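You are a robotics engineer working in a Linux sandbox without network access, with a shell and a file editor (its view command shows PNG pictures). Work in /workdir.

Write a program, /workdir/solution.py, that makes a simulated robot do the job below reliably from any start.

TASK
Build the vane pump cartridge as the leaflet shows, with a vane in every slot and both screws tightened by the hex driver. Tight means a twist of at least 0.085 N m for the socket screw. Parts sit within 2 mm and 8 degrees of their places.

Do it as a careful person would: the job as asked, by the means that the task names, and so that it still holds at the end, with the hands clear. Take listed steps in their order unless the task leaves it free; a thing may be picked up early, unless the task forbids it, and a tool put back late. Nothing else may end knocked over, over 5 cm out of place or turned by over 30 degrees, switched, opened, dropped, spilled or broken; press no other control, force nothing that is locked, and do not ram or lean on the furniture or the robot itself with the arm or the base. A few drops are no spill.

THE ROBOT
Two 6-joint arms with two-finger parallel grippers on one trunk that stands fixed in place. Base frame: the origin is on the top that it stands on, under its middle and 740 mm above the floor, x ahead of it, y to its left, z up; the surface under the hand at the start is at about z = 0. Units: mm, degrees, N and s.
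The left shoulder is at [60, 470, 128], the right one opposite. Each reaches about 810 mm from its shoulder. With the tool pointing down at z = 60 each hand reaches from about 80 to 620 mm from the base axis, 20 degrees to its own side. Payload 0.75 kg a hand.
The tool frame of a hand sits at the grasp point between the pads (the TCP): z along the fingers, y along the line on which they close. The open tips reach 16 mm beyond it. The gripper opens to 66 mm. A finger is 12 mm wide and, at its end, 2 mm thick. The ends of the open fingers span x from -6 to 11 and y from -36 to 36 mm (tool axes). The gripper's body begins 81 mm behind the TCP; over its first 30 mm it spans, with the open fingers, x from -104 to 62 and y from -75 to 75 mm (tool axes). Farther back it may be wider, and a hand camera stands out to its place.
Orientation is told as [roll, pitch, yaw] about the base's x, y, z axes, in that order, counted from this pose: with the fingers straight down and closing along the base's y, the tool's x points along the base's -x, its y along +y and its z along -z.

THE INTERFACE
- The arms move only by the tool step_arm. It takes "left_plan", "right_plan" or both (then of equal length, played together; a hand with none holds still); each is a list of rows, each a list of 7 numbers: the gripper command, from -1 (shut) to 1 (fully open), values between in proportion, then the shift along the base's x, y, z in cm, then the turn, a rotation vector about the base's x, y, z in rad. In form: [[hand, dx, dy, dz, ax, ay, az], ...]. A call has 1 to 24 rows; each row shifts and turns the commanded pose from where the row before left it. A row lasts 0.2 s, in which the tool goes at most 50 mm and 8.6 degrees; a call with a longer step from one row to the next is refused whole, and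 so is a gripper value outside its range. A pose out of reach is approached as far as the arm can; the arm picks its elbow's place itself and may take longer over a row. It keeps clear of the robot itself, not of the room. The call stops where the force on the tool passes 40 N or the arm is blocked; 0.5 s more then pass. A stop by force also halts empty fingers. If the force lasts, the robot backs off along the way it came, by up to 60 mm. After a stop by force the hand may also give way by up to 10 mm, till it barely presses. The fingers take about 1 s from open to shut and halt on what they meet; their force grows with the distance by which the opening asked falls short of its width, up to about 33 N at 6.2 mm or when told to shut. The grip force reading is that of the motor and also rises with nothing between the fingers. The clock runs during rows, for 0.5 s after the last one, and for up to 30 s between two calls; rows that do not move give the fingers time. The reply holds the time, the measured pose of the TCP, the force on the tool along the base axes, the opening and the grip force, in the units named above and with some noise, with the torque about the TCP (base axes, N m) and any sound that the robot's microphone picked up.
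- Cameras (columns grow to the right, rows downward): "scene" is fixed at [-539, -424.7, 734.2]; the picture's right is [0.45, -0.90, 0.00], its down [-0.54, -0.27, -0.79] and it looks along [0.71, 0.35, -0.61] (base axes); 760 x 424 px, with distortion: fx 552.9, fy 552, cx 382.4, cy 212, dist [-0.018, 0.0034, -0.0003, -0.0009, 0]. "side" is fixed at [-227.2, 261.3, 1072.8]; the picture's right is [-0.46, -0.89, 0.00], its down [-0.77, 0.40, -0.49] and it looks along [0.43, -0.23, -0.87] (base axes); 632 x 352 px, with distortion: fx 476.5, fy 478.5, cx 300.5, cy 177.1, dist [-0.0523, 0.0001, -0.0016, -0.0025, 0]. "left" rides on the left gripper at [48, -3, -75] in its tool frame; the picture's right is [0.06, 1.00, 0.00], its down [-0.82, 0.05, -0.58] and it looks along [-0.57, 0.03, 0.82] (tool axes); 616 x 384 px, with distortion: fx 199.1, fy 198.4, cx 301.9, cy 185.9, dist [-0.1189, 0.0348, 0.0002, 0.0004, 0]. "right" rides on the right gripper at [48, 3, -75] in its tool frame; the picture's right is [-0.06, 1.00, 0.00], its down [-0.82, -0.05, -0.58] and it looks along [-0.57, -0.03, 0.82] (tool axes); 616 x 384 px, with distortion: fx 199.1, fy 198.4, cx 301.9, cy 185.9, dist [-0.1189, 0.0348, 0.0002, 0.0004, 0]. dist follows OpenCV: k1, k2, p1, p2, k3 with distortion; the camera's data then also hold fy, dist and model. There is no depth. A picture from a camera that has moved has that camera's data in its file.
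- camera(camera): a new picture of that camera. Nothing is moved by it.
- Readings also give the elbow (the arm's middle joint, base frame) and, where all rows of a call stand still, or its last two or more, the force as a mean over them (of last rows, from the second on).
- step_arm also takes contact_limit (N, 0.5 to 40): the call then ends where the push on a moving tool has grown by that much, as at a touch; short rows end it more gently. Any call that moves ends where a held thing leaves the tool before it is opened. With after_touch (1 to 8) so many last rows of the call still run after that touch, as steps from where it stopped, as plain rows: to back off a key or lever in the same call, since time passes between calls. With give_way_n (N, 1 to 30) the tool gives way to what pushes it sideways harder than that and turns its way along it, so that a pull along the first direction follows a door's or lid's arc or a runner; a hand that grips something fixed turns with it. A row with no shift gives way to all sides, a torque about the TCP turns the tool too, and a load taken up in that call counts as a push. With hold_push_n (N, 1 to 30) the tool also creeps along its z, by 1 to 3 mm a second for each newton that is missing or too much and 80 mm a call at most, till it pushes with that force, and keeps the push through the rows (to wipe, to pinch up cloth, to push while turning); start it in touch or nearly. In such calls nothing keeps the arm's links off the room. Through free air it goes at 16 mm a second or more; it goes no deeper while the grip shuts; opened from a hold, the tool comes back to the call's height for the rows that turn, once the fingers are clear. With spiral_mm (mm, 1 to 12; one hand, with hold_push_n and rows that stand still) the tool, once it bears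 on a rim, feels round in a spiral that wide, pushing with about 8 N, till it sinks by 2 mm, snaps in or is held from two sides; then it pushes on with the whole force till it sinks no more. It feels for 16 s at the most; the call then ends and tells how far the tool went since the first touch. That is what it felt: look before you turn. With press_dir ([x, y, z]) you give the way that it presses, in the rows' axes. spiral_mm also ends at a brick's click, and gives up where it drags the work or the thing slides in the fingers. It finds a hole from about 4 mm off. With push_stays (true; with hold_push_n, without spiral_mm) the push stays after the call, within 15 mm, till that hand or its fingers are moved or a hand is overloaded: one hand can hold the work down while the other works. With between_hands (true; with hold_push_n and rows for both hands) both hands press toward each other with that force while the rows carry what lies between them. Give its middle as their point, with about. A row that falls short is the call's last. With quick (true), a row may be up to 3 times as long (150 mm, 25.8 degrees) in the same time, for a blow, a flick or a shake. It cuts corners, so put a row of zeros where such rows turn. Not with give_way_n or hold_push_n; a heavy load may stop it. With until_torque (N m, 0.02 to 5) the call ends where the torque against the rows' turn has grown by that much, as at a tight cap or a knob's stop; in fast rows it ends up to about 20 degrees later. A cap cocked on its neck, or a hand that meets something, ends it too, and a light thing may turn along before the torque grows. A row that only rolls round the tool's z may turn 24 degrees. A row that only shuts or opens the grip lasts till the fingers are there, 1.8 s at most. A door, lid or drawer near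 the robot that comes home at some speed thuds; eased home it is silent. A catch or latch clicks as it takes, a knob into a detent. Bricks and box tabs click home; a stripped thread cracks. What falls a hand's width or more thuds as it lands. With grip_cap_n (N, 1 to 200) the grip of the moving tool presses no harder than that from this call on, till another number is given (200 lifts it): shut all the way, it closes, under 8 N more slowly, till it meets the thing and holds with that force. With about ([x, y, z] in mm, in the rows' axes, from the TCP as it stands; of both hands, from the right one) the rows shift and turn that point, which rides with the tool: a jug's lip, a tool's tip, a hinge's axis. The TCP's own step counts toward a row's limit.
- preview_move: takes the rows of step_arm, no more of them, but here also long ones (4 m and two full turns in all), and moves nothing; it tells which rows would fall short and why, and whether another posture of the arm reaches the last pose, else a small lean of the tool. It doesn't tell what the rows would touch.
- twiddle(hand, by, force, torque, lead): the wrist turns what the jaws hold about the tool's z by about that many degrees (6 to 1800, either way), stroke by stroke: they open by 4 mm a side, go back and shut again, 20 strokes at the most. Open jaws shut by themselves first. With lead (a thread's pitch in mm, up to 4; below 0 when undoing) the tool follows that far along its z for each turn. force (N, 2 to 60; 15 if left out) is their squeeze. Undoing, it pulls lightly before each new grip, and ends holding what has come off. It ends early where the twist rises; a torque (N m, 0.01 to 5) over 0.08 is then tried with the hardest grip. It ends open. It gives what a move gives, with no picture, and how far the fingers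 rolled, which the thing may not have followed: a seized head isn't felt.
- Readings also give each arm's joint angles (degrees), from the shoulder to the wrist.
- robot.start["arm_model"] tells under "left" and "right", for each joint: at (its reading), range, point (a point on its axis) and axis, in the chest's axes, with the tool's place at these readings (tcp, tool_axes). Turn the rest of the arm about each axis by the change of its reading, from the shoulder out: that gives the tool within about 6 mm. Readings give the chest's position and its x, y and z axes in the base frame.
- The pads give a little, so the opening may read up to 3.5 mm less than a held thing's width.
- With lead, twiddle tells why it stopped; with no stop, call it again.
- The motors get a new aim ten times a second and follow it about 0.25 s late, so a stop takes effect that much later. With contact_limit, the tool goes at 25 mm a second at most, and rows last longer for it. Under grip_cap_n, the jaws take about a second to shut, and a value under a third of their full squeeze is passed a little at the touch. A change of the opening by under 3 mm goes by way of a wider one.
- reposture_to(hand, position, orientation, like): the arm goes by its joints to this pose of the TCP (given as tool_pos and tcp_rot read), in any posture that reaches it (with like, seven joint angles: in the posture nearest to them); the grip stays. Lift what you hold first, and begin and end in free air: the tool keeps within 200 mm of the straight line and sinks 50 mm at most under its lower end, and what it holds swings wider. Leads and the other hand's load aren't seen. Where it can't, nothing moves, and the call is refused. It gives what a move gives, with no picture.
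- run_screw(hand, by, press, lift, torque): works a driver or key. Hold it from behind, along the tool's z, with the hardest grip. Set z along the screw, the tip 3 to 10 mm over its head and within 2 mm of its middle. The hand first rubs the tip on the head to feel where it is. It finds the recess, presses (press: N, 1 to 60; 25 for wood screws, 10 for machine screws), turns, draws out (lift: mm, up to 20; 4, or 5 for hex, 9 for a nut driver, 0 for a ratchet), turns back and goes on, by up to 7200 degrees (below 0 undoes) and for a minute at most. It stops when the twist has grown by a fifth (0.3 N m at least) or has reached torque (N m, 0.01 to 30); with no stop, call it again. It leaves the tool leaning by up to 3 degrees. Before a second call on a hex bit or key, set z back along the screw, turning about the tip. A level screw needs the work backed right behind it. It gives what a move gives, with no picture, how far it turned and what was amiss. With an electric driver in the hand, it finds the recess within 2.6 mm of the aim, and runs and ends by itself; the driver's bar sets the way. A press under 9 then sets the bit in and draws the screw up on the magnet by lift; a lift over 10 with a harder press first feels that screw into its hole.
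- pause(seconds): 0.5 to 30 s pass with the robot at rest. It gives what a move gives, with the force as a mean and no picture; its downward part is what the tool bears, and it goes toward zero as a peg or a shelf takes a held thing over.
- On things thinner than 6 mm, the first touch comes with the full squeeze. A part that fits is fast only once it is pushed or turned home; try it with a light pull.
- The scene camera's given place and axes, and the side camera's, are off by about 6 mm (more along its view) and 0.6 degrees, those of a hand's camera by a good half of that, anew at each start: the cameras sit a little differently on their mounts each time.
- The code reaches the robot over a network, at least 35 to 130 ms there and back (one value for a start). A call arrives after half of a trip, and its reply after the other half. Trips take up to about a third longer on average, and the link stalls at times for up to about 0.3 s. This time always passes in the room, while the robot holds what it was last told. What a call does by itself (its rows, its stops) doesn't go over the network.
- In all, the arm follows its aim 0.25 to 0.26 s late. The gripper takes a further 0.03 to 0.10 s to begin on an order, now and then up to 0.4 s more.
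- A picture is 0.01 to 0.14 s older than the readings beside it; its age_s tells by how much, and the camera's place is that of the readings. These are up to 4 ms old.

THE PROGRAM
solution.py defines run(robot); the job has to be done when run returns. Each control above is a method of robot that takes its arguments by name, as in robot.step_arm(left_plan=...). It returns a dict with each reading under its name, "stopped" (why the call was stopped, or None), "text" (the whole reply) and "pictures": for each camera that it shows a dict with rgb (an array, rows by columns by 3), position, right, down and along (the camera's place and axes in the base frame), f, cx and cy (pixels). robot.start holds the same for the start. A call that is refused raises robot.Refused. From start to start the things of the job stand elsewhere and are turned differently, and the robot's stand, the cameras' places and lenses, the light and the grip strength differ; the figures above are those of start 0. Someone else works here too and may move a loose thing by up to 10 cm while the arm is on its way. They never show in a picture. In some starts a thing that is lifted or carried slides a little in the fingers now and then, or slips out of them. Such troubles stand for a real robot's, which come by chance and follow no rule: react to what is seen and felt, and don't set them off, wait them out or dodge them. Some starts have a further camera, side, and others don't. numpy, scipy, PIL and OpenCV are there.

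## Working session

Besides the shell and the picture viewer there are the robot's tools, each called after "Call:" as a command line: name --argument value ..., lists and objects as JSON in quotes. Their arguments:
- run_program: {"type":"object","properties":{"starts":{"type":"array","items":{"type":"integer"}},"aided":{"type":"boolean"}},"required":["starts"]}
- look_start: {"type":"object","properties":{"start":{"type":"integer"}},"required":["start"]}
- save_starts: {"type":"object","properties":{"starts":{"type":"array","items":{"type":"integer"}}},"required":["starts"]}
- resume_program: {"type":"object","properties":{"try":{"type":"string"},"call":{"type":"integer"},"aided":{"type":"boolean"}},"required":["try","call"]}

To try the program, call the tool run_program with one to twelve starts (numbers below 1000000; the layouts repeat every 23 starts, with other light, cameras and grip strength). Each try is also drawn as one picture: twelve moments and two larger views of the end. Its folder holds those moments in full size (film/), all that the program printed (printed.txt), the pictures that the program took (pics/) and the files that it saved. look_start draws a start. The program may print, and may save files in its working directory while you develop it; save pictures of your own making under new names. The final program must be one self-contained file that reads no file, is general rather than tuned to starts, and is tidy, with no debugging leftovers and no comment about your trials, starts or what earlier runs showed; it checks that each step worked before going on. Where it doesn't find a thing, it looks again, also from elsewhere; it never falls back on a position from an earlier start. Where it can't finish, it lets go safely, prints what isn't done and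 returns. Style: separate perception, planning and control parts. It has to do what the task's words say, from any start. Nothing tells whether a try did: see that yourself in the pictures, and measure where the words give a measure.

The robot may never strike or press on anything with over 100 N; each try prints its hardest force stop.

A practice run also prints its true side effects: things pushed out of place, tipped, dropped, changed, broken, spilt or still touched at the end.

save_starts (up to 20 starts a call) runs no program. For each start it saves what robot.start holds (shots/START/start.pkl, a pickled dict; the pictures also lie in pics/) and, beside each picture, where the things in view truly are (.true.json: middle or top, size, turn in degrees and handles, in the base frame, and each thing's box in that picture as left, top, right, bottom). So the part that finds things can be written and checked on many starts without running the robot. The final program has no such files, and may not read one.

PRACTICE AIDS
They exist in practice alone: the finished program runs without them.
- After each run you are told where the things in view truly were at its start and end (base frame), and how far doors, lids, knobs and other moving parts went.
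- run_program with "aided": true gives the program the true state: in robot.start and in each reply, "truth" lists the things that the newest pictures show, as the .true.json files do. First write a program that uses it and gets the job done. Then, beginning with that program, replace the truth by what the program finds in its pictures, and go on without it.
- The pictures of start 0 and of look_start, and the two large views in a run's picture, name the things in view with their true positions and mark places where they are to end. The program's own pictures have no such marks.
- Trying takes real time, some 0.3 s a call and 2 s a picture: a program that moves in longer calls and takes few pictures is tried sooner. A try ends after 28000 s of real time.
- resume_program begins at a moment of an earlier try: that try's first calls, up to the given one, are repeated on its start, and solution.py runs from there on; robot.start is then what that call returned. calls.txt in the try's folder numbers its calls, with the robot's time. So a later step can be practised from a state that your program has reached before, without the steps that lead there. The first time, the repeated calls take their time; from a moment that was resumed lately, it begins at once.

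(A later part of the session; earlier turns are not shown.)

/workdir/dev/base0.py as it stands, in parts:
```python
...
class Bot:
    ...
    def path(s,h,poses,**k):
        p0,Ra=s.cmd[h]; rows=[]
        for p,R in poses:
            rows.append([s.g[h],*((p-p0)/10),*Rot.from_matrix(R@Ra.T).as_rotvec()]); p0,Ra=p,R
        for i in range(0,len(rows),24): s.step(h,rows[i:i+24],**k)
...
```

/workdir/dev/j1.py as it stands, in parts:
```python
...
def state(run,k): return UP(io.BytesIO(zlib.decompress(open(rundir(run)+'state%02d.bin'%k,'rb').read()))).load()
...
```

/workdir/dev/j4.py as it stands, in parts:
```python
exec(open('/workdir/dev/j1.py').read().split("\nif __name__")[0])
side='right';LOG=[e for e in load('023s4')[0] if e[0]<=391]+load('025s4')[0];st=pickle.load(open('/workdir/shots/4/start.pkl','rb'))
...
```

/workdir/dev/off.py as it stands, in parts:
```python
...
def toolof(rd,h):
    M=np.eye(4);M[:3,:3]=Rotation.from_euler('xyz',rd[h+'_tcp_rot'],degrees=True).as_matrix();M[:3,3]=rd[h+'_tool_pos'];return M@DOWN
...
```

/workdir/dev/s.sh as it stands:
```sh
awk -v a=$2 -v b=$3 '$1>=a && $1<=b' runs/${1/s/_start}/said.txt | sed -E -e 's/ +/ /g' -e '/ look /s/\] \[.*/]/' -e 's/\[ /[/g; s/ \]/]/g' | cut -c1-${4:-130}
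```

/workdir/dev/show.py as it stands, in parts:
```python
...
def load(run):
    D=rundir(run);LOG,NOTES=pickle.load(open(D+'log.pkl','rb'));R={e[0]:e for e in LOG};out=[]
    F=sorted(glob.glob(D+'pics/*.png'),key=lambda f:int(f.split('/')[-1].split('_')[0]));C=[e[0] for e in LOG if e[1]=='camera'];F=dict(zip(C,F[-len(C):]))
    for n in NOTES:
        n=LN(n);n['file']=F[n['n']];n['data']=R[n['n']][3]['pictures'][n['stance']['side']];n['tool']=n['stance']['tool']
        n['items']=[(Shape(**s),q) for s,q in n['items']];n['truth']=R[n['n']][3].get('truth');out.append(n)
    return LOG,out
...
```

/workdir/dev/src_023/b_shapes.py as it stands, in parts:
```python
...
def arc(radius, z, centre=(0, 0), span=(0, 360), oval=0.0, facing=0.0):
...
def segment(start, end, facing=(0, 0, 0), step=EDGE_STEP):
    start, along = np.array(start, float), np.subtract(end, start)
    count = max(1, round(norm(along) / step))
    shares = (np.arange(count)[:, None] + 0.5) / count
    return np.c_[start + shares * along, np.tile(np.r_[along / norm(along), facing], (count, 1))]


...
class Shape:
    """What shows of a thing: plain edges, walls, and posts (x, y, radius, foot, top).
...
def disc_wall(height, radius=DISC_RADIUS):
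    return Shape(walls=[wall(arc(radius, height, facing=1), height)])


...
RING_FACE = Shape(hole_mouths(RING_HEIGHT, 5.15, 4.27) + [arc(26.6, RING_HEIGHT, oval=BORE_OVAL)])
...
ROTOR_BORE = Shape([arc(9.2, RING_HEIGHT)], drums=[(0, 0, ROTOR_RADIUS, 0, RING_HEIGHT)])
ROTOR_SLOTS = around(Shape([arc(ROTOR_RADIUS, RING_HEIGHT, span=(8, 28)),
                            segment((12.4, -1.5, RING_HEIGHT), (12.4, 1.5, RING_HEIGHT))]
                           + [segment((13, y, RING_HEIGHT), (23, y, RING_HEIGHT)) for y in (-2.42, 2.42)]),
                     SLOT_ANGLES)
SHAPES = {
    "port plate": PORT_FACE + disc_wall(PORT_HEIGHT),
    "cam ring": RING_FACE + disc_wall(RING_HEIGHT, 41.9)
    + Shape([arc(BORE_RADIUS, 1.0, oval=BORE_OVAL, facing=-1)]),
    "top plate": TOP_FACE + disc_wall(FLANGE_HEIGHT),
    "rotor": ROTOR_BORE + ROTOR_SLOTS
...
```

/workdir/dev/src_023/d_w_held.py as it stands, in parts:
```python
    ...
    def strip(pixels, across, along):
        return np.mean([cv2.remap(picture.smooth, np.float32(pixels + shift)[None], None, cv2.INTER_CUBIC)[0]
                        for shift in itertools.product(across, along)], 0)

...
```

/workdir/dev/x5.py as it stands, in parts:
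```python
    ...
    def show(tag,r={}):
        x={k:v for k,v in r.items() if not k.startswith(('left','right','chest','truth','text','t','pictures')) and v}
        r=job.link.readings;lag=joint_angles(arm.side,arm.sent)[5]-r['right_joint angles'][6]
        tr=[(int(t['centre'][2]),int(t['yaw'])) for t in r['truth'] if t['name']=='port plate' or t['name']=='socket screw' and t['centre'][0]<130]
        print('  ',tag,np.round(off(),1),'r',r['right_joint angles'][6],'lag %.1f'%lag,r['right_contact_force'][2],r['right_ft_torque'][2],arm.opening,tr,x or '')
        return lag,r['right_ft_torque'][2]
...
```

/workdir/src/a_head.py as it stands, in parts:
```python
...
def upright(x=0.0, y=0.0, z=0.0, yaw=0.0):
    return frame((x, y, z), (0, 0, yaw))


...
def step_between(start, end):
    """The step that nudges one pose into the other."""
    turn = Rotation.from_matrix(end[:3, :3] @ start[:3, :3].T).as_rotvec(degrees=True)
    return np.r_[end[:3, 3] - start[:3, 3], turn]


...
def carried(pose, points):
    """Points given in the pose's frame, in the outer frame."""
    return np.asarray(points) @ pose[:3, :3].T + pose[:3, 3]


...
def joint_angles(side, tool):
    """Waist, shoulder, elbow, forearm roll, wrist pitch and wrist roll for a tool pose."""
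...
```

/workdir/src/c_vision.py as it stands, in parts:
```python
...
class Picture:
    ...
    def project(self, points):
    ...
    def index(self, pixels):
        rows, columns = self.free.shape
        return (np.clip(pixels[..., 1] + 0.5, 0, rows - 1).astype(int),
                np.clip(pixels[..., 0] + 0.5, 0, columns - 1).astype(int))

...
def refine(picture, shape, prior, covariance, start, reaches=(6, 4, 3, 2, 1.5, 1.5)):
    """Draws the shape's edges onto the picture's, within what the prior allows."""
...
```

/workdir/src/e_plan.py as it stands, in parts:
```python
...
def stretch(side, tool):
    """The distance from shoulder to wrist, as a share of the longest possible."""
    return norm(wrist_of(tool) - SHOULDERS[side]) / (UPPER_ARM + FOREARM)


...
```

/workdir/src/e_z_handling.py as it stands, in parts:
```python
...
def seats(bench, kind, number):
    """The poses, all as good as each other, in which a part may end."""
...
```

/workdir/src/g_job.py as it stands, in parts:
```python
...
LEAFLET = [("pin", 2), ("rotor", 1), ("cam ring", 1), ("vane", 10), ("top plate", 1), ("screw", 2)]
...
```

```bash
cd /workdir; cat > dev/m3.py <<'E'
src=open('/workdir/dev/show.py').read().split("if __name__")[0];exec(src)
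S=[]
for d in glob.glob('runs/027_start*'):
    LOG,_=pickle.load(open(d+'/log.pkl','rb'))
    seq=[];prev=None
    for n,name,k,q in LOG:
        if name!='step_arm': 
            if len(seq)>1: S.append(seq)
            seq=[];prev=None;continue
        side='left' if 'left_plan' in k else 'right'
        rows=np.array(k[side+'_plan']);T=toolof(q,side)
        iss=len(rows)==5 and rows[0,3]>1 and abs(rows[-1,1:]).sum()<1e-6 and prev is not None and len(k)==1
        if iss:
            if not seq: seq=[(np.zeros(3),prev[:3,3].copy())]
            seq.append((seq[-1][0]+rows[:,1:4].sum(0)*10,T[:3,3].copy()))
        else:
            if len(seq)>1: S.append(seq)
            seq=[]
        prev=T
E_=[np.array([t-c for c,t in s]) for s in S]
print(len(E_),np.bincount([len(e) for e in E_]))
for i in (1,2,3,4,5,6,7):
    es=[e for e in E_ if len(e)>i]
    out=[]
    for g in (1,.8,.6,.45,.3):
        r=[]
        for e in es:
            m=e[0].copy()
            for j in range(1,i): m+=max(g,1/(j+1))*(e[j]-m)
            r.append(norm((e[i]-m)[:2]))
        out.append(np.median(r))
    print(i,len(es),np.round(out,2))
E
python3 dev/m3.py
```

```text
813 [  0   0 439 130  65  56  39  73   8   2   1]
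1 813 [0.99 0.99 0.99 0.99 0.99]
2 374 [0.85 0.88 0.94 1.   1.  ]
3 244 [0.9  0.87 0.92 0.91 0.98]
4 179 [0.88 0.86 0.95 0.99 1.06]
5 123 [0.86 0.86 0.93 0.91 0.99]
6 84 [1.09 1.04 0.98 0.96 1.07]
7 11 [1.13 0.94 1.03 0.95 0.88]
```

```bash
cd /workdir; grep -n -E "SETBACK|TIGHTEN|STROKE|reached|!!" runs/027_start3/said.txt | head -24 | cut -c1-230
```

```text
337: 505  TIGHTEN 0 75 315 free -245.46
342: 513   STROKE 74.0 [ 0.4  0.  98.6] dz [-2.4 -2.4 -2.4] lag [[79.89], [0.07]] [(16, -175)]
343: 513   SETBACK step_arm was refused: the rows must be a list of 1 to 24 entries
344: 520  TIGHTEN 0 75 315 free -246.21
349: 526   STROKE 148.0 [ -1.8  -0.4 102.8] dz [-2.4 -2.4 -2.4] lag [[80.11], [0.11]] [(16, -175)]
350: 526   SETBACK step_arm was refused: the rows must be a list of 1 to 24 entries
351: 533  TIGHTEN 0 75 315 free -246.65
356: 540   STROKE 222.0 [ -1.8   0.2 102.6] dz [-3.7 -3.7 -3.7] lag [[79.85], [0.07]] [(16, -175)]
357: 540   SETBACK step_arm was refused: the rows must be a list of 1 to 24 entries
358: 547  TIGHTEN 0 75 315 free -246.64
363: 553   STROKE 296.0 [ -3.5   0.3 105.1] dz [-2.5 -2.5 -2.5] lag [[80.13], [0.09]] [(16, -175)]
364: 553   SETBACK step_arm was refused: the rows must be a list of 1 to 24 entries
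365: 560  TIGHTEN 0 75 315 free -246.54
370: 571   STROKE 370.0 [ -3.3   0.9 104.6] dz [-3.6 -3.6 -3.6] lag [[80.05], [0.06]] [(16, -175)]
371: 571   SETBACK step_arm was refused: the rows must be a list of 1 to 24 entries
372: 578  TIGHTEN 0 75 315 free -246.23
377: 587   STROKE 444.0 [ -5.1   0.6 104.5] dz [-2.4 -2.4 -2.4] lag [[79.88], [0.09]] [(16, -175)]
378: 587   SETBACK step_arm was refused: the rows must be a list of 1 to 24 entries
379: 594  TIGHTEN 0 75 315 free -246.56
384: 605   STROKE 518.0 [ -4.1   1.4 104.2] dz [-2.6 -2.6 -2.6] lag [[80.72], [0.1]] [(16, -175)]
385: 605   SETBACK step_arm was refused: the rows must be a list of 1 to 24 entries
386: 612  TIGHTEN 0 75 315 free -246.35
391: 624   STROKE 592.0 [ -3.2   1.4 104. ] dz [-0.4 -0.4 -0.4] lag [[80.55], [0.09]] [(16, -175)]
392: 624   SETBACK step_arm was refused: the rows must be a list of 1 to 24 entries
```

```bash
cd /workdir; bash dev/s.sh 027s4 440 460 260
```

```text
 440 INSERT top plate 2
 442 settled 1 [0.31 -0.71 2.65 -0.3 -0.12 -0.4]
 443 held top plate 160 197 [0.1 0. -0.32 0.28 0.14 0.6]
 443 wide 117 176 [17.09 -4.63 -0.36 -0.08 0.05 -0.4]
 443 look port plate 118 177 [17.1 -4.67 -0.37 -0.24 -0.32 -0.48]
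 443 spin -1.9 75 127
 444 settled 1 [0.09 1.39 -0.98 0.38 -0.03 -0.11]
 445 held top plate 167 197 [0.02 -0.06 0.02 -0.29 0. 0.03]
 445 look port plate 164 226 [0.09 0.09 0.25 -0.12 -0.07 -0.02]
 445 spin -3.5 135 156
 446 !! {'left hand out of reach, approached as far as the arm can': "row 7 (row 7: the arm would meet the robot's body; short by 8.0 mm and 1.0 degrees)"}
 446 UNSETTLED 0 [-109.93 87.85 -0.38 0.52 -0.28 0.45]
 447 held top plate 134 195 [-0.18 0.23 -0.13 -0.33 0.1 -1.49]
 447 look port plate 158 232 [0.73 -0.15 -0.71 0.38 -0.16 -0.07]
 447 spin -1.4 54 116
 448 !! {'left hand out of reach, approached as far as the arm can': "row 1 (row 1: the arm would meet the robot's body; short by 17.0 mm and 2.0 degrees)"}
 448 UNSETTLED 0 [-9.18 -0.66 -14.67 -0.58 0.36 -1.04]
 449 held top plate 139 196 [0.01 -0.01 0.02 0.15 0.04 -0.04]
 449 look port plate 161 234 [-0.03 -0.08 0.22 0.16 0.12 -0.06]
 449 spin -3.9 92 116
 450 !! {'left hand out of reach, approached as far as the arm can': "row 1 (row 1: the arm would meet the robot's body; short by 19.0 mm and 2.0 degrees)"}
 450 UNSETTLED 0 [-8.74 -0.93 -14.43 -0.55 0.4 -1.08]
 451 held top plate 142 196 [0.01 0. 0.02 0.24 0.11 -0.01]
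 451 look port plate 166 237 [-0.03 -0.02 0.23 0.23 0.03 -0.13]
 451 spin -4.2 84 118
 453 settled 2 [2.9 0.02 -1.35 0.27 -0.05 0.71]
 458 settled 5 [0.15 0.61 1.09 0.24 0.08 -0.24]
```

```bash
cd /workdir; cat > dev/m4.py <<'E'
src=open('/workdir/dev/show.py').read().split("if __name__")[0];exec(src)
run,lo,hi=sys.argv[1],int(sys.argv[2]),int(sys.argv[3])
LOG,N=load(run)
for n,name,k,q in LOG:
    if lo<=n<=hi and name!='camera':
        side='left' if 'left_plan' in k or k.get('hand')=='left' else 'right'
        T=toolof(q,side)
        print(n,name,len(k.get(side+'_plan',[])),T[:3,3].round(0),q[side+'_tcp_rot'],'J',np.array(q[side+'_joint angles']).round(0),'mine',joint_angles(side,T).round(0),'%.3f'%stretch(side,T),q[side+'_contact_force'],q['t'])
E
python3 dev/m4.py 027s3 494 512; python3 dev/m4.py 027s4 444 452
```

```text
494 step_arm 5 [ 62. 290. 158.] [3.7, 0.4, -73.9] J [ 93. -32.   0. 133.  -3.  81.  20.] mine [-93. -32. 133.   3.  81. -20.] 0.487 [-0.7, -1.0, 6.3] 784.2
495 step_arm 6 [ 62. 292. 104.] [3.7, 0.6, -74.5] J [ 93. -29.   0. 142.  -4.  69.  20.] mine [-93. -29. 142.   4.  69. -20.] 0.419 [0.0, -0.4, 4.3] 785.9
496 step_arm 5 [ 62. 290. 104.] [3.3, 0.2, -74.6] J [ 93. -29.   0. 142.  -3.  68.  19.] mine [-93. -29. 142.   3.  68. -19.] 0.420 [0.1, -1.3, 5.5] 787.5
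497 step_arm 1 [ 62. 290. 103.] [3.4, 0.3, -74.2] J [ 93. -29.   0. 142.  -3.  68.  20.] mine [-93. -29. 142.   3.  68. -20.] 0.419 [1.0, 1.3, 4.0] 788.7
498 step_arm 9 [ 62. 288. 154.] [3.5, 0.3, -74.2] J [ 93. -32.   0. 134.  -3.  80.  19.] mine [-93. -32. 134.   3.  80. -19.] 0.482 [-0.6, -1.2, -7.9] 791.1
499 step_arm 24 [133.  70. 174.] [-2.2, -3.5, 75.3] J [ 81.  11.   0.  86.  -3.  85. 157.] mine [ -81.   11.   86.    3.   85. -157.] 0.795 [-2.5, 11.7, -4.3] 796.5
500 reposture_to 0 [131.  70. 174.] [-2.2, -3.5, 75.6] J [ 82.  11.   0.  86.  -3.  85. 157.] mine [ -82.   11.   86.    3.   85. -158.] 0.795 [-0.6, 9.3, -5.2] 797.3
501 step_arm 1 [131.  70. 175.] [-1.2, -4.1, 61.7] J [ 82.  11.   0.  86.  -3.  86. 144.] mine [ -82.   11.   86.    3.   86. -144.] 0.797 [-1.6, 12.7, -5.1] 798.0
502 step_arm 1 [131.  70. 175.] [-0.2, -4.4, 47.9] J [ 82.  11.   0.  86.  -3.  86. 130.] mine [ -82.   11.   86.    4.   86. -130.] 0.798 [-0.6, 8.9, -3.5] 798.8
503 step_arm 1 [130.  69. 176.] [0.8, -4.2, 33.9] J [ 82.  11.   0.  86.  -3.  86. 116.] mine [ -82.   11.   85.    3.   86. -116.] 0.798 [-0.5, 10.8, -3.4] 799.6
504 step_arm 1 [131.  69. 176.] [1.8, -4.0, 19.9] J [ 82.  11.   0.  85.  -4.  86. 102.] mine [ -82.   11.   85.    4.   86. -102.] 0.798 [0.3, 2.6, -0.5] 800.3
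505 step_arm 4 [130.  68. 175.] [-2.2, -3.5, 75.1] J [ 82.  11.   0.  85.  -3.  86. 157.] mine [ -82.   11.   85.    3.   86. -157.] 0.798 [-0.5, 2.2, 0.0] 801.7
507 step_arm 5 [140.  50. 158.] [-2.7, -2.3, 76.0] J [ 81.  15.   0.  84.  -3.  82. 157.] mine [ -81.   15.   84.    3.   82. -157.] 0.806 [0.4, -1.6, 5.4] 803.5
508 step_arm 5 [143.  50. 159.] [-2.6, -2.5, 75.9] J [ 80.  15.   0.  83.  -3.  83. 157.] mine [ -80.   15.   83.    3.   83. -157.] 0.809 [0.3, -2.3, 5.5] 805.1
509 step_arm 5 [143.  50. 159.] [-2.7, -2.5, 75.9] J [ 80.  15.   0.  83.  -4.  83. 157.] mine [ -80.   15.   83.    4.   83. -157.] 0.809 [0.6, -2.1, 4.9] 806.7
510 step_arm 5 [143.  50. 159.] [-2.7, -2.5, 75.9] J [ 80.  15.   0.  84.  -4.  83. 157.] mine [ -80.   15.   84.    4.   83. -157.] 0.808 [0.5, -2.5, 4.6] 808.2
511 step_arm 5 [142.  50. 158.] [-2.7, -2.4, 75.6] J [ 80.  15.   0.  84.  -4.  82. 156.] mine [ -81.   15.   84.    3.   83. -157.] 0.807 [-0.1, -2.8, 4.2] 809.8
512 step_arm 5 [142.  49. 152.] [-2.8, -1.8, 75.5] J [ 81.  15.   0.  85.  -3.  81. 156.] mine [ -81.   15.   85.    3.   81. -157.] 0.801 [1.2, -6.8, 12.6] 811.4
444 step_arm 6 [153. -38.  91.] [-1.6, -0.7, -125.7] J [ 79.  36.   0.  63.   2.  82. -47.] mine [-79.  35.  64.  -2.  82.  47.] 0.898 [0.7, -1.4, 1.0] 713.5
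446 step_arm 10 [ 52.  49. 104.] [-1.7, 0.8, -124.3] J [ 91.  16.   0.  92.   1.  73. -34.] mine [-91.  16.  92.  -1.  73.  34.] 0.762 [2.5, -14.1, -4.6] 715.8
448 step_arm 5 [ 52.  49. 104.] [-1.7, 0.8, -124.3] J [ 91.  16.   0.  92.   1.  73. -34.] mine [-91.  16.  92.  -1.  73.  34.] 0.761 [3.2, -12.1, -3.4] 716.9
450 step_arm 5 [ 52.  50. 104.] [-1.7, 0.8, -124.4] J [ 91.  16.   0.  92.   1.  73. -34.] mine [-91.  16.  92.  -1.  73.  34.] 0.761 [2.6, -11.8, -3.0] 717.9
452 step_arm 7 [108.  31.  91.] [-1.8, -1.6, -127.3] J [ 83.  20.   0.  89.   2.  71. -46.] mine [-83.  20.  89.  -3.  71.  45.] 0.777 [0.1, -2.3, 1.4] 720.1
```

```bash
cd /workdir; for s in 0 2 4 16 20; do echo "## $s"; grep -E "TIGHTEN|STROKE|reached" runs/027_start$s/said.txt | python3 -c "
import sys,re
o=[];last=None
for l in sys.stdin:
    if 'TIGHTEN' in l: print(' '.join(o));o=[];print(l.strip());k=int(l.split()[2])
    elif 'STROKE' in l:
        r=float(l.split()[2]);sc=eval(l[l.rindex('[('):]) if '[(' in l else None;lag=eval(l[l.index('lag')+4:l.index(']]')+2])
        tip=l[l.index('[')+1:l.index(']')].split()
    else:
        o.append('%d:%s/%.1f%s'%(r,l.split()[2],lag[0][-1],'(%s,%s)'%(tip[0],tip[2]) if len(o)%4==0 else ''))
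print(' '.join(o))
"; done; grep STROKE runs/027_start2/said.txt | head -3
```

```text
## 0

512  TIGHTEN 0 195 315 free 0.35
315:46.4/0.2(-1.9,97.2) 630:52.5/0.3 945:52.0/0.1 1260:51.0/0.0 1575:50.9/-0.1(2.1,98.1) 1890:49.7/-0.1 2205:49.8/-0.0 2253:49.5/1.3 2309:50.0/2.1(5.1,97.4)
708  TIGHTEN 1 30 165 free 0.32
165:53.4/0.3(5.1,97.3) 330:57.2/0.1 495:59.4/-0.1 660:52.9/0.2 825:53.0/0.2(-2.3,99.) 990:54.6/0.1 1155:52.4/-0.1 1320:54.1/0.0 1485:51.5/0.2(-0.5,98.6) 1650:51.2/0.1 1815:50.9/0.1 1980:50.3/0.4 2145:50.1/0.3(-0.6,98.1) 2219:49.7/1.2 2233:49.7/1.4
## 2

592  TIGHTEN 0 210 165 free 0.36
165:54.5/-0.2(-1.8,97.6) 330:53.9/-0.1 495:53.9/-0.2 660:53.7/-0.1 825:55.7/-0.1(0.9,97.1) 990:53.1/0.1 1155:53.8/-0.2 1320:56.1/0.2 1485:54.9/-0.1(-1.7,96.6) 1650:51.2/0.1 1815:51.3/-0.2 1980:50.7/0.3 2145:53.6/0.0(-2.2,99.3) 2310:47.7/0.2 2358:50.4/1.5 2414:50.5/1.4
906  TIGHTEN 1 15 315 free 0.33
315:53.5/-0.3(9.1,98.7) 630:55.3/0.1 945:56.1/-0.2 1260:51.5/-0.3 1575:50.7/0.2(2.3,98.2) 1890:49.8/-0.1 2205:53.3/0.4 2520:53.5/0.3 2568:49.9/1.1(-1.6,100.2) 2624:49.7/2.0
## 4

543  TIGHTEN 0 105 225 free 0.31
225:53.4/0.1(-1.5,99.7) 450:53.7/0.0 675:56.6/0.1 900:52.6/-0.2 1125:52.1/0.0(-2.5,103.8) 1350:51.3/-0.1 1575:50.8/0.1 1800:50.4/-0.3 2025:53.6/0.2(-1.5,102.7) 2185:48.9/1.4 2410:53.1/0.2 2635:47.0/-0.1 2860:47.3/0.1(0.3,102.4) 3085:47.2/0.0 3310:47.1/-0.0 3352:50.4/1.7
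915  TIGHTEN 1 30 150 free 0.35
150:54.2/-0.2(3.,102.2) 300:53.7/-0.1 450:53.3/-0.2 600:53.4/0.0 750:53.2/0.1(-0.3,101.7) 900:52.6/-0.0 1050:52.3/0.0 1200:52.2/0.1 1350:51.6/-0.2(-2.2,102.6) 1500:51.6/-0.2 1650:50.9/-0.1 1800:50.9/0.1 1950:50.8/-0.0(-0.5,102.3) 2100:53.0/0.0 2170:50.6/1.2 2184:50.8/1.3
## 16

514  TIGHTEN 0 195 315 free 0.36
315:53.3/0.1(1.2,95.) 630:52.1/0.1 945:51.0/0.2 1260:50.6/-0.1 1575:49.7/-0.2(0.5,91.7) 1890:52.2/0.2 2014:48.5/1.2 2028:48.8/1.8
667  TIGHTEN 1 30 150 free 0.54
150:54.2/-0.2(-1.5,90.1) 300:55.9/-0.1 450:55.8/-0.3 600:54.7/-0.1 750:51.3/-0.2(1.2,88.9) 900:50.9/-0.3 1050:50.2/-0.1 1200:50.6/-0.2 1350:50.0/-0.4(1.5,88.) 1500:50.1/-0.2 1650:49.2/-0.1 1800:49.2/-0.4 1950:48.9/-0.2(1.,92.6) 2100:48.5/-0.2 2246:47.9/1.2 2274:48.5/1.4
## 20

570  TIGHTEN 0 195 315 free 0.50
74:53.6/1.1(-0.3,99.) 389:52.1/-0.2 704:50.4/-0.1 1019:49.5/0.0 1334:49.3/-0.3(-4.1,94.2) 1649:46.9/-0.2 1964:48.6/-0.3 2279:16.8/-0.6 2467:48.4/1.3(-2.1,90.6)
781  TIGHTEN 1 30 150 free 0.32
150:54.3/0.0(1.4,90.1) 300:52.3/-0.2 450:52.4/-0.2 600:52.0/0.1 750:51.6/0.1(0.4,90.5) 900:51.5/-0.0 1050:51.5/-0.1 1200:53.6/-0.1 1350:50.9/-0.1(-1.7,92.4) 1500:50.3/-0.3 1650:50.6/-0.1 1800:49.6/0.1 1950:49.4/0.4(-0.9,91.7) 2100:49.7/-0.1 2250:49.1/0.3 2312:50.0/1.4 2374:48.8/1.6(4.1,92.8)
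 604   STROKE 165.0 [-1.8  0.1 97.6] dz [-2.3 -2.5 -2.6] lag [[0.16, -0.14, -0.24], [0.03, 0.01, -0.01]] [(16, -130)]
 621   STROKE 330.0 [ 1.6 -0.3 97.5] dz [-2.3 -2.8 -2.9] lag [[0.53, 0.13, -0.07], [0.01, 0.02, 0.06]] [(16, -130)]
 638   STROKE 495.0 [-2.5 -2.  97.1] dz [-0.1 -2.5 -2.6] lag [[0.06, -0.24, -0.24], [0.0, -0.04, 0.01]] [(16, -130)]
```

```bash
cd /workdir; n=$(grep "reached 16.8" runs/027_start20/said.txt | awk '{print $1}'); bash dev/s.sh 027s20 $((n-42)) $((n+12)) 200; bash dev/s.sh 027s20 570 590 200; python3 dev/m4.py 027s20 $((n-27)) $((n-8)) | cut -c1-70,135-190
```

```text
 702 STROKE 1964.0 [-2.6 1.3 91.9] dz [-2.5 -3.1 -4.2] lag [[-0.11, -0.01, -0.01, -0.31], [-0.01, -0.02, 0.01, 0.0]] [(16, 49)]
 703 reached 48.6 [0.38 0.4] misses 0
 707 settled 1 [-0.81 2.37 1.14 0.62 0.11 -0.27]
 708 held driver 43 54 [-4.62 -1.13 90.52]
 708 look port plate 203 299 [0.87 0.32 -0.18 0.17 -0.11 0.29]
 709 settled 1 [0.4 -1.52 -1.52 -0.58 -0.33 0.08]
 710 look port plate 190 239 [-0.65 0.24 0.31 -0.07 -0.1 -0.62]
 717 UNSETTLED 7 [1.5 2.41 -1.91 0.14 -0.01 0.15]
 741 STROKE 2279.0 [-4.6 -1.1 90.5] dz [-0.3 -15.4 -36.3] lag [[-0.57, -0.47, -0.67, -0.57], [-0.01, 0.01, 0.01, 0.02]] [(16, 49)]
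 742 reached 16.8 [-8.78 0.72] misses 0
 747 settled 2 [-1.4 -1.18 2.4 -0. 0.16 0.22]
 748 held driver 39 48 [-2.14 0.42 90.55]
 748 look port plate 220 304 [1.62 0.07 0.44 0.26 -0.18 0.35]
 749 settled 1 [-1.34 2.14 2.08 0.48 0. -0.12]
 750 look port plate 171 246 [0.19 -0.45 -0.4 -0.24 -0.16 0.08]
 754 settled 4 [-0.23 0.42 1.24 -0.15 -0.01 -0.21]
 570 TIGHTEN 0 195 315 free 0.50
 573 settled 3 [-0.83 0.49 2.32 -0.07 0.09 -0.02]
 574 held driver 45 54 [-0.31 -0.24 98.99]
 574 look port plate 203 279 [-0.23 -0.58 -0.38 0.14 -0.1 -0.01]
 576 UNSETTLED 2 [0.33 -1.1 -4.98 -0.32 -0.23 0.09]
 578 STROKE 74.0 [-0.3 -0.2 99.] dz [-2.6 -2.6 -2.6] lag [[1.14], [0.02]] [(16, 51)]
 579 reached 53.6 [1.36 -0.55] misses 0
 583 settled 1 [1.32 0.47 2.05 0.31 0.01 -0.72]
 584 held driver 42 48 [-2.1 0.44 98.88]
 584 look port plate 204 279 [-0.08 -0.2 -0.78 -0.06 -0.16 -0.01]
 588 settled 4 [0.48 -0.31 -1.18 0.06 -0.03 -0.1]
715 step_arm 5 [ 94.  38. 137.] [2.3, 1.6, -115.8] J [  87.   31.    0157.] 0.905 [0.5, 7.1, 10.0] 1121.2
716 step_arm 5 [ 94.  39. 140.] [2.2, 1.9, -115.7] J [  87.   31.    0157.] 0.906 [0.8, 11.2, 3.6] 1122.8
717 step_arm 5 [ 93.  35. 142.] [2.2, 1.9, -115.8] J [  87.   31.    0157.] 0.902 [0.8, 15.7, 2.5] 1124.4
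718 step_arm 5 [ 94.  37. 137.] [1.8, 2.9, -115.7] J [  87.   30.    0157.] 0.896 [1.3, 16.1, 10.2] 1126.0
719 step_arm 1 [ 95.  37. 137.] [0.9, 3.4, -129.5] J [  87.   30.    0143.] 0.894 [1.5, 15.1, 9.9] 1126.7
720 step_arm 1 [ 96.  37. 137.] [0.1, 3.6, -143.6] J [  87.   30.    0129.] 0.894 [0.6, 2.0, 3.1] 1127.6
721 step_arm 1 [ 96.  36. 137.] [-0.7, 3.6, -157.6] J [  87.   30.    -115.] 0.894 [1.3, 10.5, 9.5] 1128.5
722 step_arm 1 [ 97.  36. 137.] [-1.6, 3.4, -171.6] J [  87.   30.    -101.] 0.893 [1.3, 5.5, 7.1] 1129.4
723 step_arm 1 [ 98.  35. 136.] [-2.4, 2.9, 174.3] J [ 87.  30.   0.  1.7, -1.7, 6.1] 1130.4
724 step_arm 1 [ 95.  36. 134.] [-3.1, 2.1, 160.3] J [ 87.  30.   0.  0.3, 2.3, 5.3] 1131.2
725 step_arm 1 [ 94.  36. 131.] [-3.4, 1.4, 146.6] J [ 87.  30.   0.  0.2, 2.5, 4.1] 1131.9
726 step_arm 1 [ 93.  36. 130.] [-3.5, 0.4, 132.9] J [ 87.  30.   0.  0.7, 5.9, 7.9] 1132.7
727 step_arm 1 [ 92.  37. 128.] [-3.4, -0.6, 119.0] J [ 87.  30.   0. [-0.7, 5.2, 5.3] 1133.5
728 step_arm 1 [ 91.  37. 127.] [-3.1, -1.5, 104.9] J [ 88.  30.   0. [0.4, 2.7, 4.4] 1134.2
729 step_arm 1 [ 89.  37. 124.] [-2.5, -2.3, 91.2] J [88. 30.  0. 66. 5] 1135.0
730 step_arm 1 [ 87.  37. 122.] [-1.9, -2.7, 77.4] J [88. 30.  0. 67. 8] 1135.8
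731 step_arm 1 [ 86.  37. 121.] [-1.1, -3.2, 63.6] J [88. 30.  0. 67. .7] 1136.5
732 step_arm 1 [ 85.  38. 119.] [-0.2, -3.4, 49.4] J [88. 30.  0. 67. 8] 1137.3
733 step_arm 1 [ 83.  39. 118.] [1.0, -3.4, 35.8] J [88. 30.  0. 67. -] 1138.0
734 step_arm 1 [ 81.  40. 118.] [1.9, -3.0, 22.1] J [88. 30.  0. 67. -] 1138.8
```

```bash
cd /workdir; cat dev/j1.py | head -20; for d in runs/0[12]*; do echo -n "${d##*/}:$(ls $d/state* 2>/dev/null | wc -l) "; done; du -sh runs; df -h . | tail -1
```

```text
exec(open('/workdir/dev/show.py').read().split("if __name__")[0])
import io
class UP(pickle.Unpickler):
    def persistent_load(s,i): return None if i=='robot' else globals()[i]
def state(run,k): return UP(io.BytesIO(zlib.decompress(open(rundir(run)+'state%02d.bin'%k,'rb').read()))).load()
if __name__=='__main__':
    run,k,side,lo,hi=sys.argv[1],int(sys.argv[2]),sys.argv[3],int(sys.argv[4]),int(sys.argv[5])
    job,_,n0=state(run,k);sent=job.arms[side].sent;LOG,N=load(run)
    for n,name,a,r in LOG:
        if n<=n0 or side+'_plan' not in a: continue
        for row in a[side+'_plan']: sent=nudged(sent,np.r_[np.array(row[1:4])*10,np.degrees(row[4:])])
        if lo<=n<=hi:
            T=toolof(r,side);q=joint_angles(side,T)
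            print(n,len(a[side+'_plan']),T[:3,3].round(1),q.round(1),'cmd-q',(joint_angles(side,sent)-q).round(2),'dz %.1f'%(sent[2,3]-T[2,3]),r[side+'_contact_force'])
010_start0:1 011_start0:0 011_start3:0 011_start7:0 012_start0:8 013_start0:10 014_start0:0 015_start0:0 016_start0:0 017_start0:0 018_start0:0 019_start0:1 020_start0:0 021_start0:0 021_start1:0 021_start10:0 021_start11:0 021_start2:0 021_start3:0 021_start4:0 021_start5:0 021_start6:0 021_start7:0 021_start8:0 021_start9:0 022_start2:5 023_start0:17 023_start1:15 023_start10:17 023_start11:17 023_start2:12 023_start3:16 023_start4:17 023_start5:17 023_start6:17 023_start7:17 023_start8:17 023_start9:17 024_start0:0 025_start4:4 026_start4:0 027_start0:23 027_start14:6 027_start16:23 027_start2:23 027_start20:23 027_start21:17 027_start3:20 027_start4:23 1.6G	runs
/dev/vda        252G  3.1G   79G   4% /
```

```bash
cd /workdir; cat > dev/c0.py <<'E'
# collect after-step pictures
exec(open('/workdir/dev/j1.py').read().split("if __name__==")[0].replace('.split("if __name__")[0])','.split("if __"+"name__")[0])'))
KINDS=[(k,n) for k,c in LEAFLET for n in range(c)]
def after_steps(run):
    LOG,N=load(run);out=[]
    for k in range(3,24):
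        try: job,_,n0=state(run,k)
        except Exception as e: continue
        b=job.bench
        cnt=sum(len(v) for v in b.built.values())
        ns=[n for n in N if n['n']==n0 and n['tag']=='port plate']
        if ns and cnt and (not out or out[-1][0]!=cnt): out.append((cnt,ns[-1],b))
    return out
E
cat > dev/c1.py <<'E'
exec(open('/workdir/dev/c0.py').read())
import os
D=[]
for d in sorted(glob.glob('runs/02[37]_*')):
    run=os.path.basename(d).replace('_start','s')
    A=after_steps(run)
    for cnt,n,b in A: D.append((run,cnt,dict(n,items=None),n['items'][0][1],b.built,b.spin))
    print(run,len(A),end='; ')
pickle.dump(D,open('dev/after.pkl','wb'))
E
python3 dev/c1.py
```

```text
023s0 14; 023s1 12; 023s10 14; 023s11 14; 023s2 9; 023s3 13; 023s4 14; 023s5 14; 023s6 14; 023s7 14; 023s8 14; 023s9 14; 027s0 17; 027s14 3; 027s16 17; 027s2 17; 027s20 17; 027s21 14; 027s3 17; 027s4 17; 
```

```bash
cd /workdir; cat > dev/c2.py <<'E'
exec(open('/workdir/dev/c0.py').read())
D=pickle.load(open('dev/after.pkl','rb'));X={(r,c):(LN(n),p,b,s) for r,c,n,p,b,s in D}
SIG={'pin':Shape(SHAPES['pin'].edges*2,posts=[(0,0,4,12,39)]),'screw':Shape([arc(4.8,42),arc(4.8,42,span=(12,372))]),'rotor':ROTOR_BORE+ROTOR_SLOTS,'cam ring':RING_FACE+disc_wall(20,41.9),'top plate':SHAPES['top plate'],
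 'vane':Shape([segment((-4.5,y,20),(4.5,y,20),step=1) for y in (-1.2,1.2)])}
def bright(pic,pose):
    def b(y): 
        P=carried(pose,[(x,y,20) for x in np.arange(-3,3.1,1)]);px=np.float32(pic.project(P))[None]
        return cv2.remap(pic.rgb,px,None,cv2.INTER_CUBIC)[0,:,2]
    mid=max(np.median(b(y)) for y in (-.4,0,.4));side=min(np.median(b(y)) for y in (-4,4))
    ridge=max(np.median(b(y)-np.maximum(b(y-1.8),b(y+1.8)))/np.median(b(y)) for y in (-.4,0,.4))
    return mid/side,ridge
def chk(pic,plate,kind,seat):
    pose=plate@seat
    if kind=='vane': return bright(pic,pose)
    cov=np.diag([.5,.5,.7,.5,.5,.5] if kind in('pin','screw') else [1,1,3,3,3,1])**2
    f=refine(pic,SIG[kind],pose,cov,pose,(3,2,1.5,1.5));s=step_between(pose,f.pose)
    return f.share,s[2],norm(s[3:5]),f.shown
R={}
for (r,c),(n,p,b,s) in X.items():
    kind,num=KINDS[c-1];seat=b[kind][num]
    if kind=='rotor': seat=upright(z=14,yaw=s)
    if kind=='vane':
        class B: spin=s
        for j in range(10): R.setdefault((kind,j<=num),[]).append((*chk(n['pic'],p,kind,seats(B,kind,j)[0]),)+(r,c,j))
        continue
    R.setdefault((kind,1),[]).append(chk(n['pic'],p,kind,seat)+(r,c))
    if (r,c-1) in X: m=X[r,c-1];R.setdefault((kind,0),[]).append(chk(m[0]['pic'],m[1],kind,seat)+(r,c))
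for k,v in sorted(R.items()):
    A=np.array([x[:2 if k[0]=='vane' else 4] for x in v],float);print(k,len(A));print(np.percentile(A,[0,2,10,50,90,98,100],axis=0).T)
pickle.dump(R,open('dev/chk.pkl','wb'))
E
python3 dev/c2.py
```

```text
('cam ring', 0) 19
[[  0.15   0.16   0.17   0.22   0.25   0.26   0.26]
 [ -3.65  -3.35  -1.72  -0.21   0.77   2.01   2.2 ]
 [  0.26   0.43   0.92   2.02   2.78   3.67   3.92]
 [270.   270.   271.6  274.   274.   274.   274.  ]]
('cam ring', 1) 19
[[  0.64   0.65   0.71   0.8    0.88   0.88   0.89]
 [ -0.09  -0.09  -0.08   0.01   0.13   0.27   0.31]
 [  0.04   0.05   0.09   0.23   0.56   0.65   0.68]
 [235.   236.08 240.4  257.   274.4  284.32 289.  ]]
('pin', 0) 20
[[ 0.13  0.15  0.22  0.34  0.49  0.61  0.64]
 [-0.2  -0.17 -0.09  0.01  0.08  0.11  0.12]
 [ 0.03  0.04  0.06  0.12  0.27  0.29  0.3 ]
 [16.   16.   16.   20.   26.   27.24 28.  ]]
('pin', 1) 40
[[ 0.48  0.48  0.52  0.67  0.78  0.82  0.82]
 [-0.53 -0.37 -0.22 -0.04  0.1   0.23  0.31]
 [ 0.03  0.04  0.06  0.12  0.25  0.34  0.36]
 [28.   28.   28.   28.   34.   34.   34.  ]]
('rotor', 0) 20
[[  0.1    0.11   0.14   0.18   0.25   0.26   0.26]
 [ -5.91  -5.85  -5.23  -1.96   0.28   1.37   1.66]
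 [  0.26   0.34   0.82   1.53   2.71   3.3    3.41]
 [189.   189.   189.   189.   189.   189.   189.  ]]
('rotor', 1) 20
[[  0.7    0.7    0.71   0.82   0.87   0.89   0.9 ]
 [ -4.58  -4.55  -4.38  -2.98  -1.28  -0.58  -0.16]
 [  0.32   0.36   0.52   0.95   1.5    1.7    1.75]
 [189.   189.   189.   189.   189.   189.   189.  ]]
('screw', 0) 12
[[ 0.09  0.1   0.17  0.23  0.31  0.43  0.46]
 [-0.08 -0.08 -0.06  0.05  0.46  0.49  0.49]
 [ 0.09  0.1   0.11  0.25  0.37  0.39  0.4 ]
 [30.   30.   30.   30.   30.   30.   30.  ]]
('screw', 1) 12
[[ 0.46  0.48  0.55  0.71  0.86  0.86  0.86]
 [-0.92 -0.88 -0.75 -0.5  -0.19  0.01  0.06]
 [ 0.04  0.04  0.04  0.26  0.35  0.42  0.43]
 [30.   30.   30.   30.   30.   30.   30.  ]]
('top plate', 0) 6
[[  0.23   0.23   0.24   0.27   0.29   0.29   0.29]
 [ -2.47  -2.4   -2.13  -1.46  -0.61  -0.52  -0.5 ]
 [  0.61   0.67   0.93   1.74   2.25   2.27   2.28]
 [277.   277.2  278.   279.   279.   279.   279.  ]]
('top plate', 1) 6
[[  0.64   0.65   0.7    0.76   0.78   0.79   0.79]
 [  0.     0.     0.01   0.02   0.04   0.04   0.04]
 [  0.05   0.05   0.06   0.09   0.18   0.22   0.23]
 [278.   278.1  278.5  279.   279.   279.   279.  ]]
('vane', False) 844
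[[  0.06   0.09   0.12   0.21   0.44   0.7    1.17]
 [-10.69  -6.25  -3.82  -1.66  -0.47  -0.03   0.26]]
('vane', True) 976
[[ 0.73  0.82  0.86  1.03  1.59  2.11  3.11]
 [-0.7  -0.06  0.11  0.34  0.58  0.68  0.79]]
```

```bash
cd /workdir; for d in runs/02[37]_*; do awk '/look port plate/{l=$0} /== step.*(fit vane 1 of|fit screw 1 of)/{print l}' $d/said.txt; done | sed -E 's/ +/ /g' | cut -c1-130
```

```text
 167 look port plate 217 282 [ 0.29 5.04 -0.09 0.27 -0.28 -0.8 ] [1.99 2.73 1.96 0.48 0.34 2.09]
 129 look port plate 211 276 [-0.07 -0.33 -0.41 -0.37 -0.23 -0.46] [1.88 2.22 1.09 0.37 0.32 2.05]
 140 look port plate 189 272 [-0.46 -0.86 -0.49 -0.07 0.39 -0.22] [1.83 2.19 0.89 0.35 0.31 2.05]
 151 look port plate 198 300 [-0.82 -0.93 0.49 0.21 0.33 0.24] [1.97 2.43 1.4 0.42 0.37 2.15]
 168 look port plate 232 299 [ 0.28 0.33 -0.31 0.22 0.2 0.31] [1.91 2.21 0.9 0.36 0.31 2.07]
 194 look port plate 221 323 [ 0.1 -0.29 0.71 -0.39 -0.36 -0.1 ] [1.93 2.34 1.39 0.39 0.33 2.07]
 148 look port plate 212 290 [-0.72 -0.24 -0.04 0.01 0.23 0.06] [1.85 2.2 0.94 0.35 0.31 2.06]
 141 look port plate 236 288 [ 1.36 -1.44 0.74 0.14 0.03 -0.26] [2. 2.48 1.57 0.47 0.37 2.08]
 150 look port plate 204 278 [-0.46 -0.24 -0.29 0.21 0.17 -0.14] [1.91 2.18 1.11 0.36 0.32 2.02]
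 141 look port plate 250 304 [-0.02 0.08 -0.05 -0.11 0.3 -0.22] [1.94 2.29 1.07 0.38 0.33 2.08]
 148 look port plate 203 336 [-0.32 0.08 0.09 -0.09 0.44 -0.14] [1.88 2.22 1.07 0.38 0.33 2.04]
 147 look port plate 223 291 [ 0.53 -0.01 0.35 -0.04 0.02 0.2 ] [1.96 2.31 1.2 0.41 0.36 2.09]
 164 look port plate 277 322 [-1.71 5.08 -0.32 0.14 0.04 0.9 ] [2.06 2.36 1.1 0.37 0.32 2.13]
 438 look port plate 221 278 [-0.14 0.76 -0.34 0.08 0.19 -0.07] [2. 2.26 0.78 0.34 0.3 2.13]
 162 look port plate 261 319 [-0.34 -0.28 -0.22 -0.13 -0.09 -0.02] [2.01 2.34 1.01 0.37 0.31 2.13]
 446 look port plate 215 279 [-0.07 -0.95 -0.11 -0.06 0.31 -0.25] [2.02 2.24 0.77 0.34 0.3 2.14]
 168 look port plate 259 319 [-0.62 0.75 -0.04 -0.01 0.34 -0.24] [2.02 2.26 0.87 0.35 0.31 2.13]
 521 look port plate 218 279 [-0.32 -0.63 0.01 -0. 0.22 -0.12] [2.02 2.28 0.84 0.34 0.3 2.13]
 157 look port plate 254 323 [ 0.86 -3.69 -0.63 -0.14 0.39 -0.73] [2.06 2.4 1.03 0.4 0.34 2.13]
 492 look port plate 183 279 [ 0.32 0.78 0.2 0.14 0.09 -0.26] [1.99 2.25 0.79 0.34 0.3 2.13]
 150 look port plate 273 322 [ 0.16 0.36 0.77 0.13 -0.05 0.35] [2.06 2.32 1.21 0.4 0.36 2.13]
 136 look port plate 252 322 [-0.24 0.45 0.53 0.07 0.09 0.01] [2.1 2.51 1.4 0.43 0.35 2.13]
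 433 look port plate 215 279 [ 0.97 0.61 -0.5 0.01 0.12 -0.22] [2.09 2.3 0.86 0.35 0.32 2.14]
 162 look port plate 245 323 [ 0.58 -0.93 -0.1 -0.25 0.02 -0.15] [2.05 2.38 0.96 0.39 0.33 2.13]
 468 look port plate 218 279 [ 0.45 -0.39 0.37 0.39 -0.32 -0.29] [2.06 2.61 1.14 0.39 0.32 2.13]
```

```bash
cd /workdir; for d in runs/02[137]_*; do [ -f $d/said.txt ] && grep -B7 "DROPPED" $d/said.txt | grep -E "gripped|!!|DROPPED" | sed -E 's/ +/ /g' | cut -c1-150 | sed "s/^/${d##*/} /"; done
```

```text
023_start3  105 gripped 18.0 32.6 [-0.66 -0.58 -0.92 0.04 0.07 0.1 ]
023_start3  107 !! {'stopped': 'stopped in row 15 (right hand): the held thing left the tool; the commanded pose is now the measured one'}
023_start3  107 DROPPED ('cam ring', array([[ 0.96, -0.29, 0.03, 205.2 ],
027_start20  44 gripped 15.1 33.0 [ 0.06 0.24 -1.17 0.23 -0.03 -0.02]
027_start20  47 DROPPED ('port plate', array([[ 0.62, -0.79, 0. , 126.71],
027_start21  495 gripped 35.5 32.9 [-0.21 -0.08 -1.51 0.13 -0.16 0.11]
027_start21  497 !! {'stopped': 'stopped in row 7 (left hand): the held thing left the tool; the commanded pose is now the measured one'}
027_start21  497 DROPPED ('top plate', array([[ 0.85, 0.53, -0. , 276.53],
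027_start21  561 !! {'stopped': 'stopped in row 1 (left hand): the held thing left the tool; the commanded pose is now the measured one'}
027_start21  561 DROPPED ('top plate', array([[ 0.66, -0.75, -0.04, 125.93],
```

```bash
cd /workdir; grep -l -i "left the tool" runs/*/* 2>/dev/null | head; python3 dev/m4.py 027s20 44 48 | cut -c1-70,135-190; bash dev/s.sh 027s20 43 56; bash dev/s.sh 027s21 495 562 150 | grep -v settled | head -60; ls runs/027_start21 | tr '\n' ' '
```

```text
runs/022_start2/log.pkl
runs/022_start2/said.txt
runs/023_start3/log.pkl
runs/023_start3/said.txt
runs/027_start20/log.pkl
runs/027_start20/said.txt
runs/027_start21/log.pkl
runs/027_start21/said.txt
44 step_arm 1 [129.  42.  30.] [-0.8, -0.1, -0.1] J [81. 23.  0. 97.  2, 4.1] 100.0
45 step_arm 4 [128.  43.  43.] [0.3, 0.3, -0.2] J [81. 22.  0. 96.  0. -14.9] 101.4
46 step_arm 13 [130.  30.  68.] [0.4, 1.7, -67.7] J [81. 23.  0. 89.  .5, -7.3] 104.6
47 step_arm 5 [128.  18.  53.] [-0.9, -1.8, -68.0] J [81. 24.  0. 90. .3, 5.1] 106.2
48 step_arm 13 [128.  17.  56.] [-0.9, -1.9, -68.0] J [81. 24.  0. 90.0.9, 2.8] 106.9
 43 settled 2 [-0.04 0.72 -0.03 -0.13 -0.07 0.12]
 44 gripped 15.1 33.0 [0.06 0.24 -1.17 0.23 -0.03 -0.02]
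 47 DROPPED ('port plate', array([[0.62, -0.79, 0. , 126.71],
 48 !! {'stopped': 'stopped in row 1 (left hand): the held thing left the tool; the commanded pose is now the measured one'}
 48 SETBACK the left arm was stopped on its way
 51 find port plate 0.74 (245, 285, array([126.25, 18.05, -1.96]), 50.80988111567265)
 51 spot [129.83 24.05] [129.83 24.05]
 51 == step 3 fit pin 1 of 2 t 112.1
 51 TAKE pin right 4 0
 54 settled 1 [0.28 1.79 0.44 0.13 0.09 0.2]
 55 look screw block 170 192 [0.79 1.11 0.41 -0.09 -1.58 0.51]
 495 gripped 35.5 32.9 [-0.21 -0.08 -1.51 0.13 -0.16 0.11]
 496 INSERT top plate 8
 497 !! {'stopped': 'stopped in row 7 (left hand): the held thing left the tool; the commanded pose is now the measured one'}
 497 DROPPED ('top plate', array([[0.85, 0.53, -0. , 276.53],
 501 find top plate 0.62 (170, 229, array([293.85, 300.09, -0.09]), 81.92828614033519)
 501 TAKE top plate left 1 8
 504 wide 165 250 [0.97 0.11 1.2 0.27 -0.25 -1.89]
 504 look top plate 157 252 [0.98 0.12 1.21 0.29 -0.32 0.74]
 511 gripped 34.6 33.1 [-0.16 -0.46 -1.02 -0.02 0.14 -0.12]
 512 INSERT top plate 7
 516 held top plate 88 224 [1.89 -0.06 3.49 0.34 -0.36 -0.24]
 516 look port plate 217 265 [0.01 -0.21 -0.37 0.12 -0.26 0.37]
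 516 spin -7.6 140 156
 518 held top plate 156 220 [0.04 0.01 5.96 0.33 -1.14 -3.03]
 518 look port plate 92 111 [-0.09 0.42 -0.02 0.21 0.12 -0.01]
 518 spin -8.1 65 80
 528 UNSETTLED 7 [0.01 -1.13 -0.46 0.07 -0.06 0.08]
 530 lowered 15.0 4.8 13.7 [-0.3, -4.1, 9.0]
 530 MISSED top plate
 531 held top plate 145 221 [-0.38 0.05 0.13 -0.05 -1.43 1.43]
 534 held top plate 144 220 [-0.06 -0.06 -0.06 -0.73 -0.34 1.28]
 534 look port plate 210 267 [-0.05 -0.99 0.25 -0.11 -0.16 -0.09]
 534 spin -7.6 139 154
 536 held top plate 144 221 [0.06 0. 0.05 0.22 0.47 -0.12]
 536 look port plate 107 117 [0.18 -0.11 0.17 -0. 0.18 0.27]
 536 spin -6.0 56 82
 543 lowered 16.0 5.9 15.0 [0.1, -1.8, 9.6]
 543 MISSED top plate
 544 held top plate 150 216 [-0.39 0.06 -0.03 0.19 -1.17 2.48]
 547 held top plate 143 218 [0.02 -0.04 0.04 0.21 -0.14 -2.38]
 547 look port plate 206 266 [-0.15 -0.62 0.04 0.03 -0.18 -0.]
 547 spin -9.5 95 154
 549 held top plate 154 217 [0. 0.02 0.03 0.26 -0.11 0.06]
 549 look port plate 102 122 [0.46 0.2 0.05 0.03 0.07 -0.08]
 549 spin -5.7 56 82
 558 lowered 12.8 2.9 11.8 [-0.3, -0.3, 8.2]
 558 MISSED top plate
 559 held top plate 153 217 [-0.3 0.02 -0.1 -0.2 -0.78 -1.5]
 561 !! {'stopped': 'stopped in row 1 (left hand): the held thing left the tool; the commanded pose is now the measured one'}
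 561 DROPPED ('top plate', array([[0.66, -0.75, -0.04, 125.93],
calls.txt film film.png log.pkl pics printed.txt said.txt solution.py state01.bin state02.bin state03.bin state04.bin state05.bin state06.bin state07.bin state08.bin state09.bin state10.bin state11.bin state12.bin state13.bin state14.bin state15.bin state16.bin state17.bin 
```

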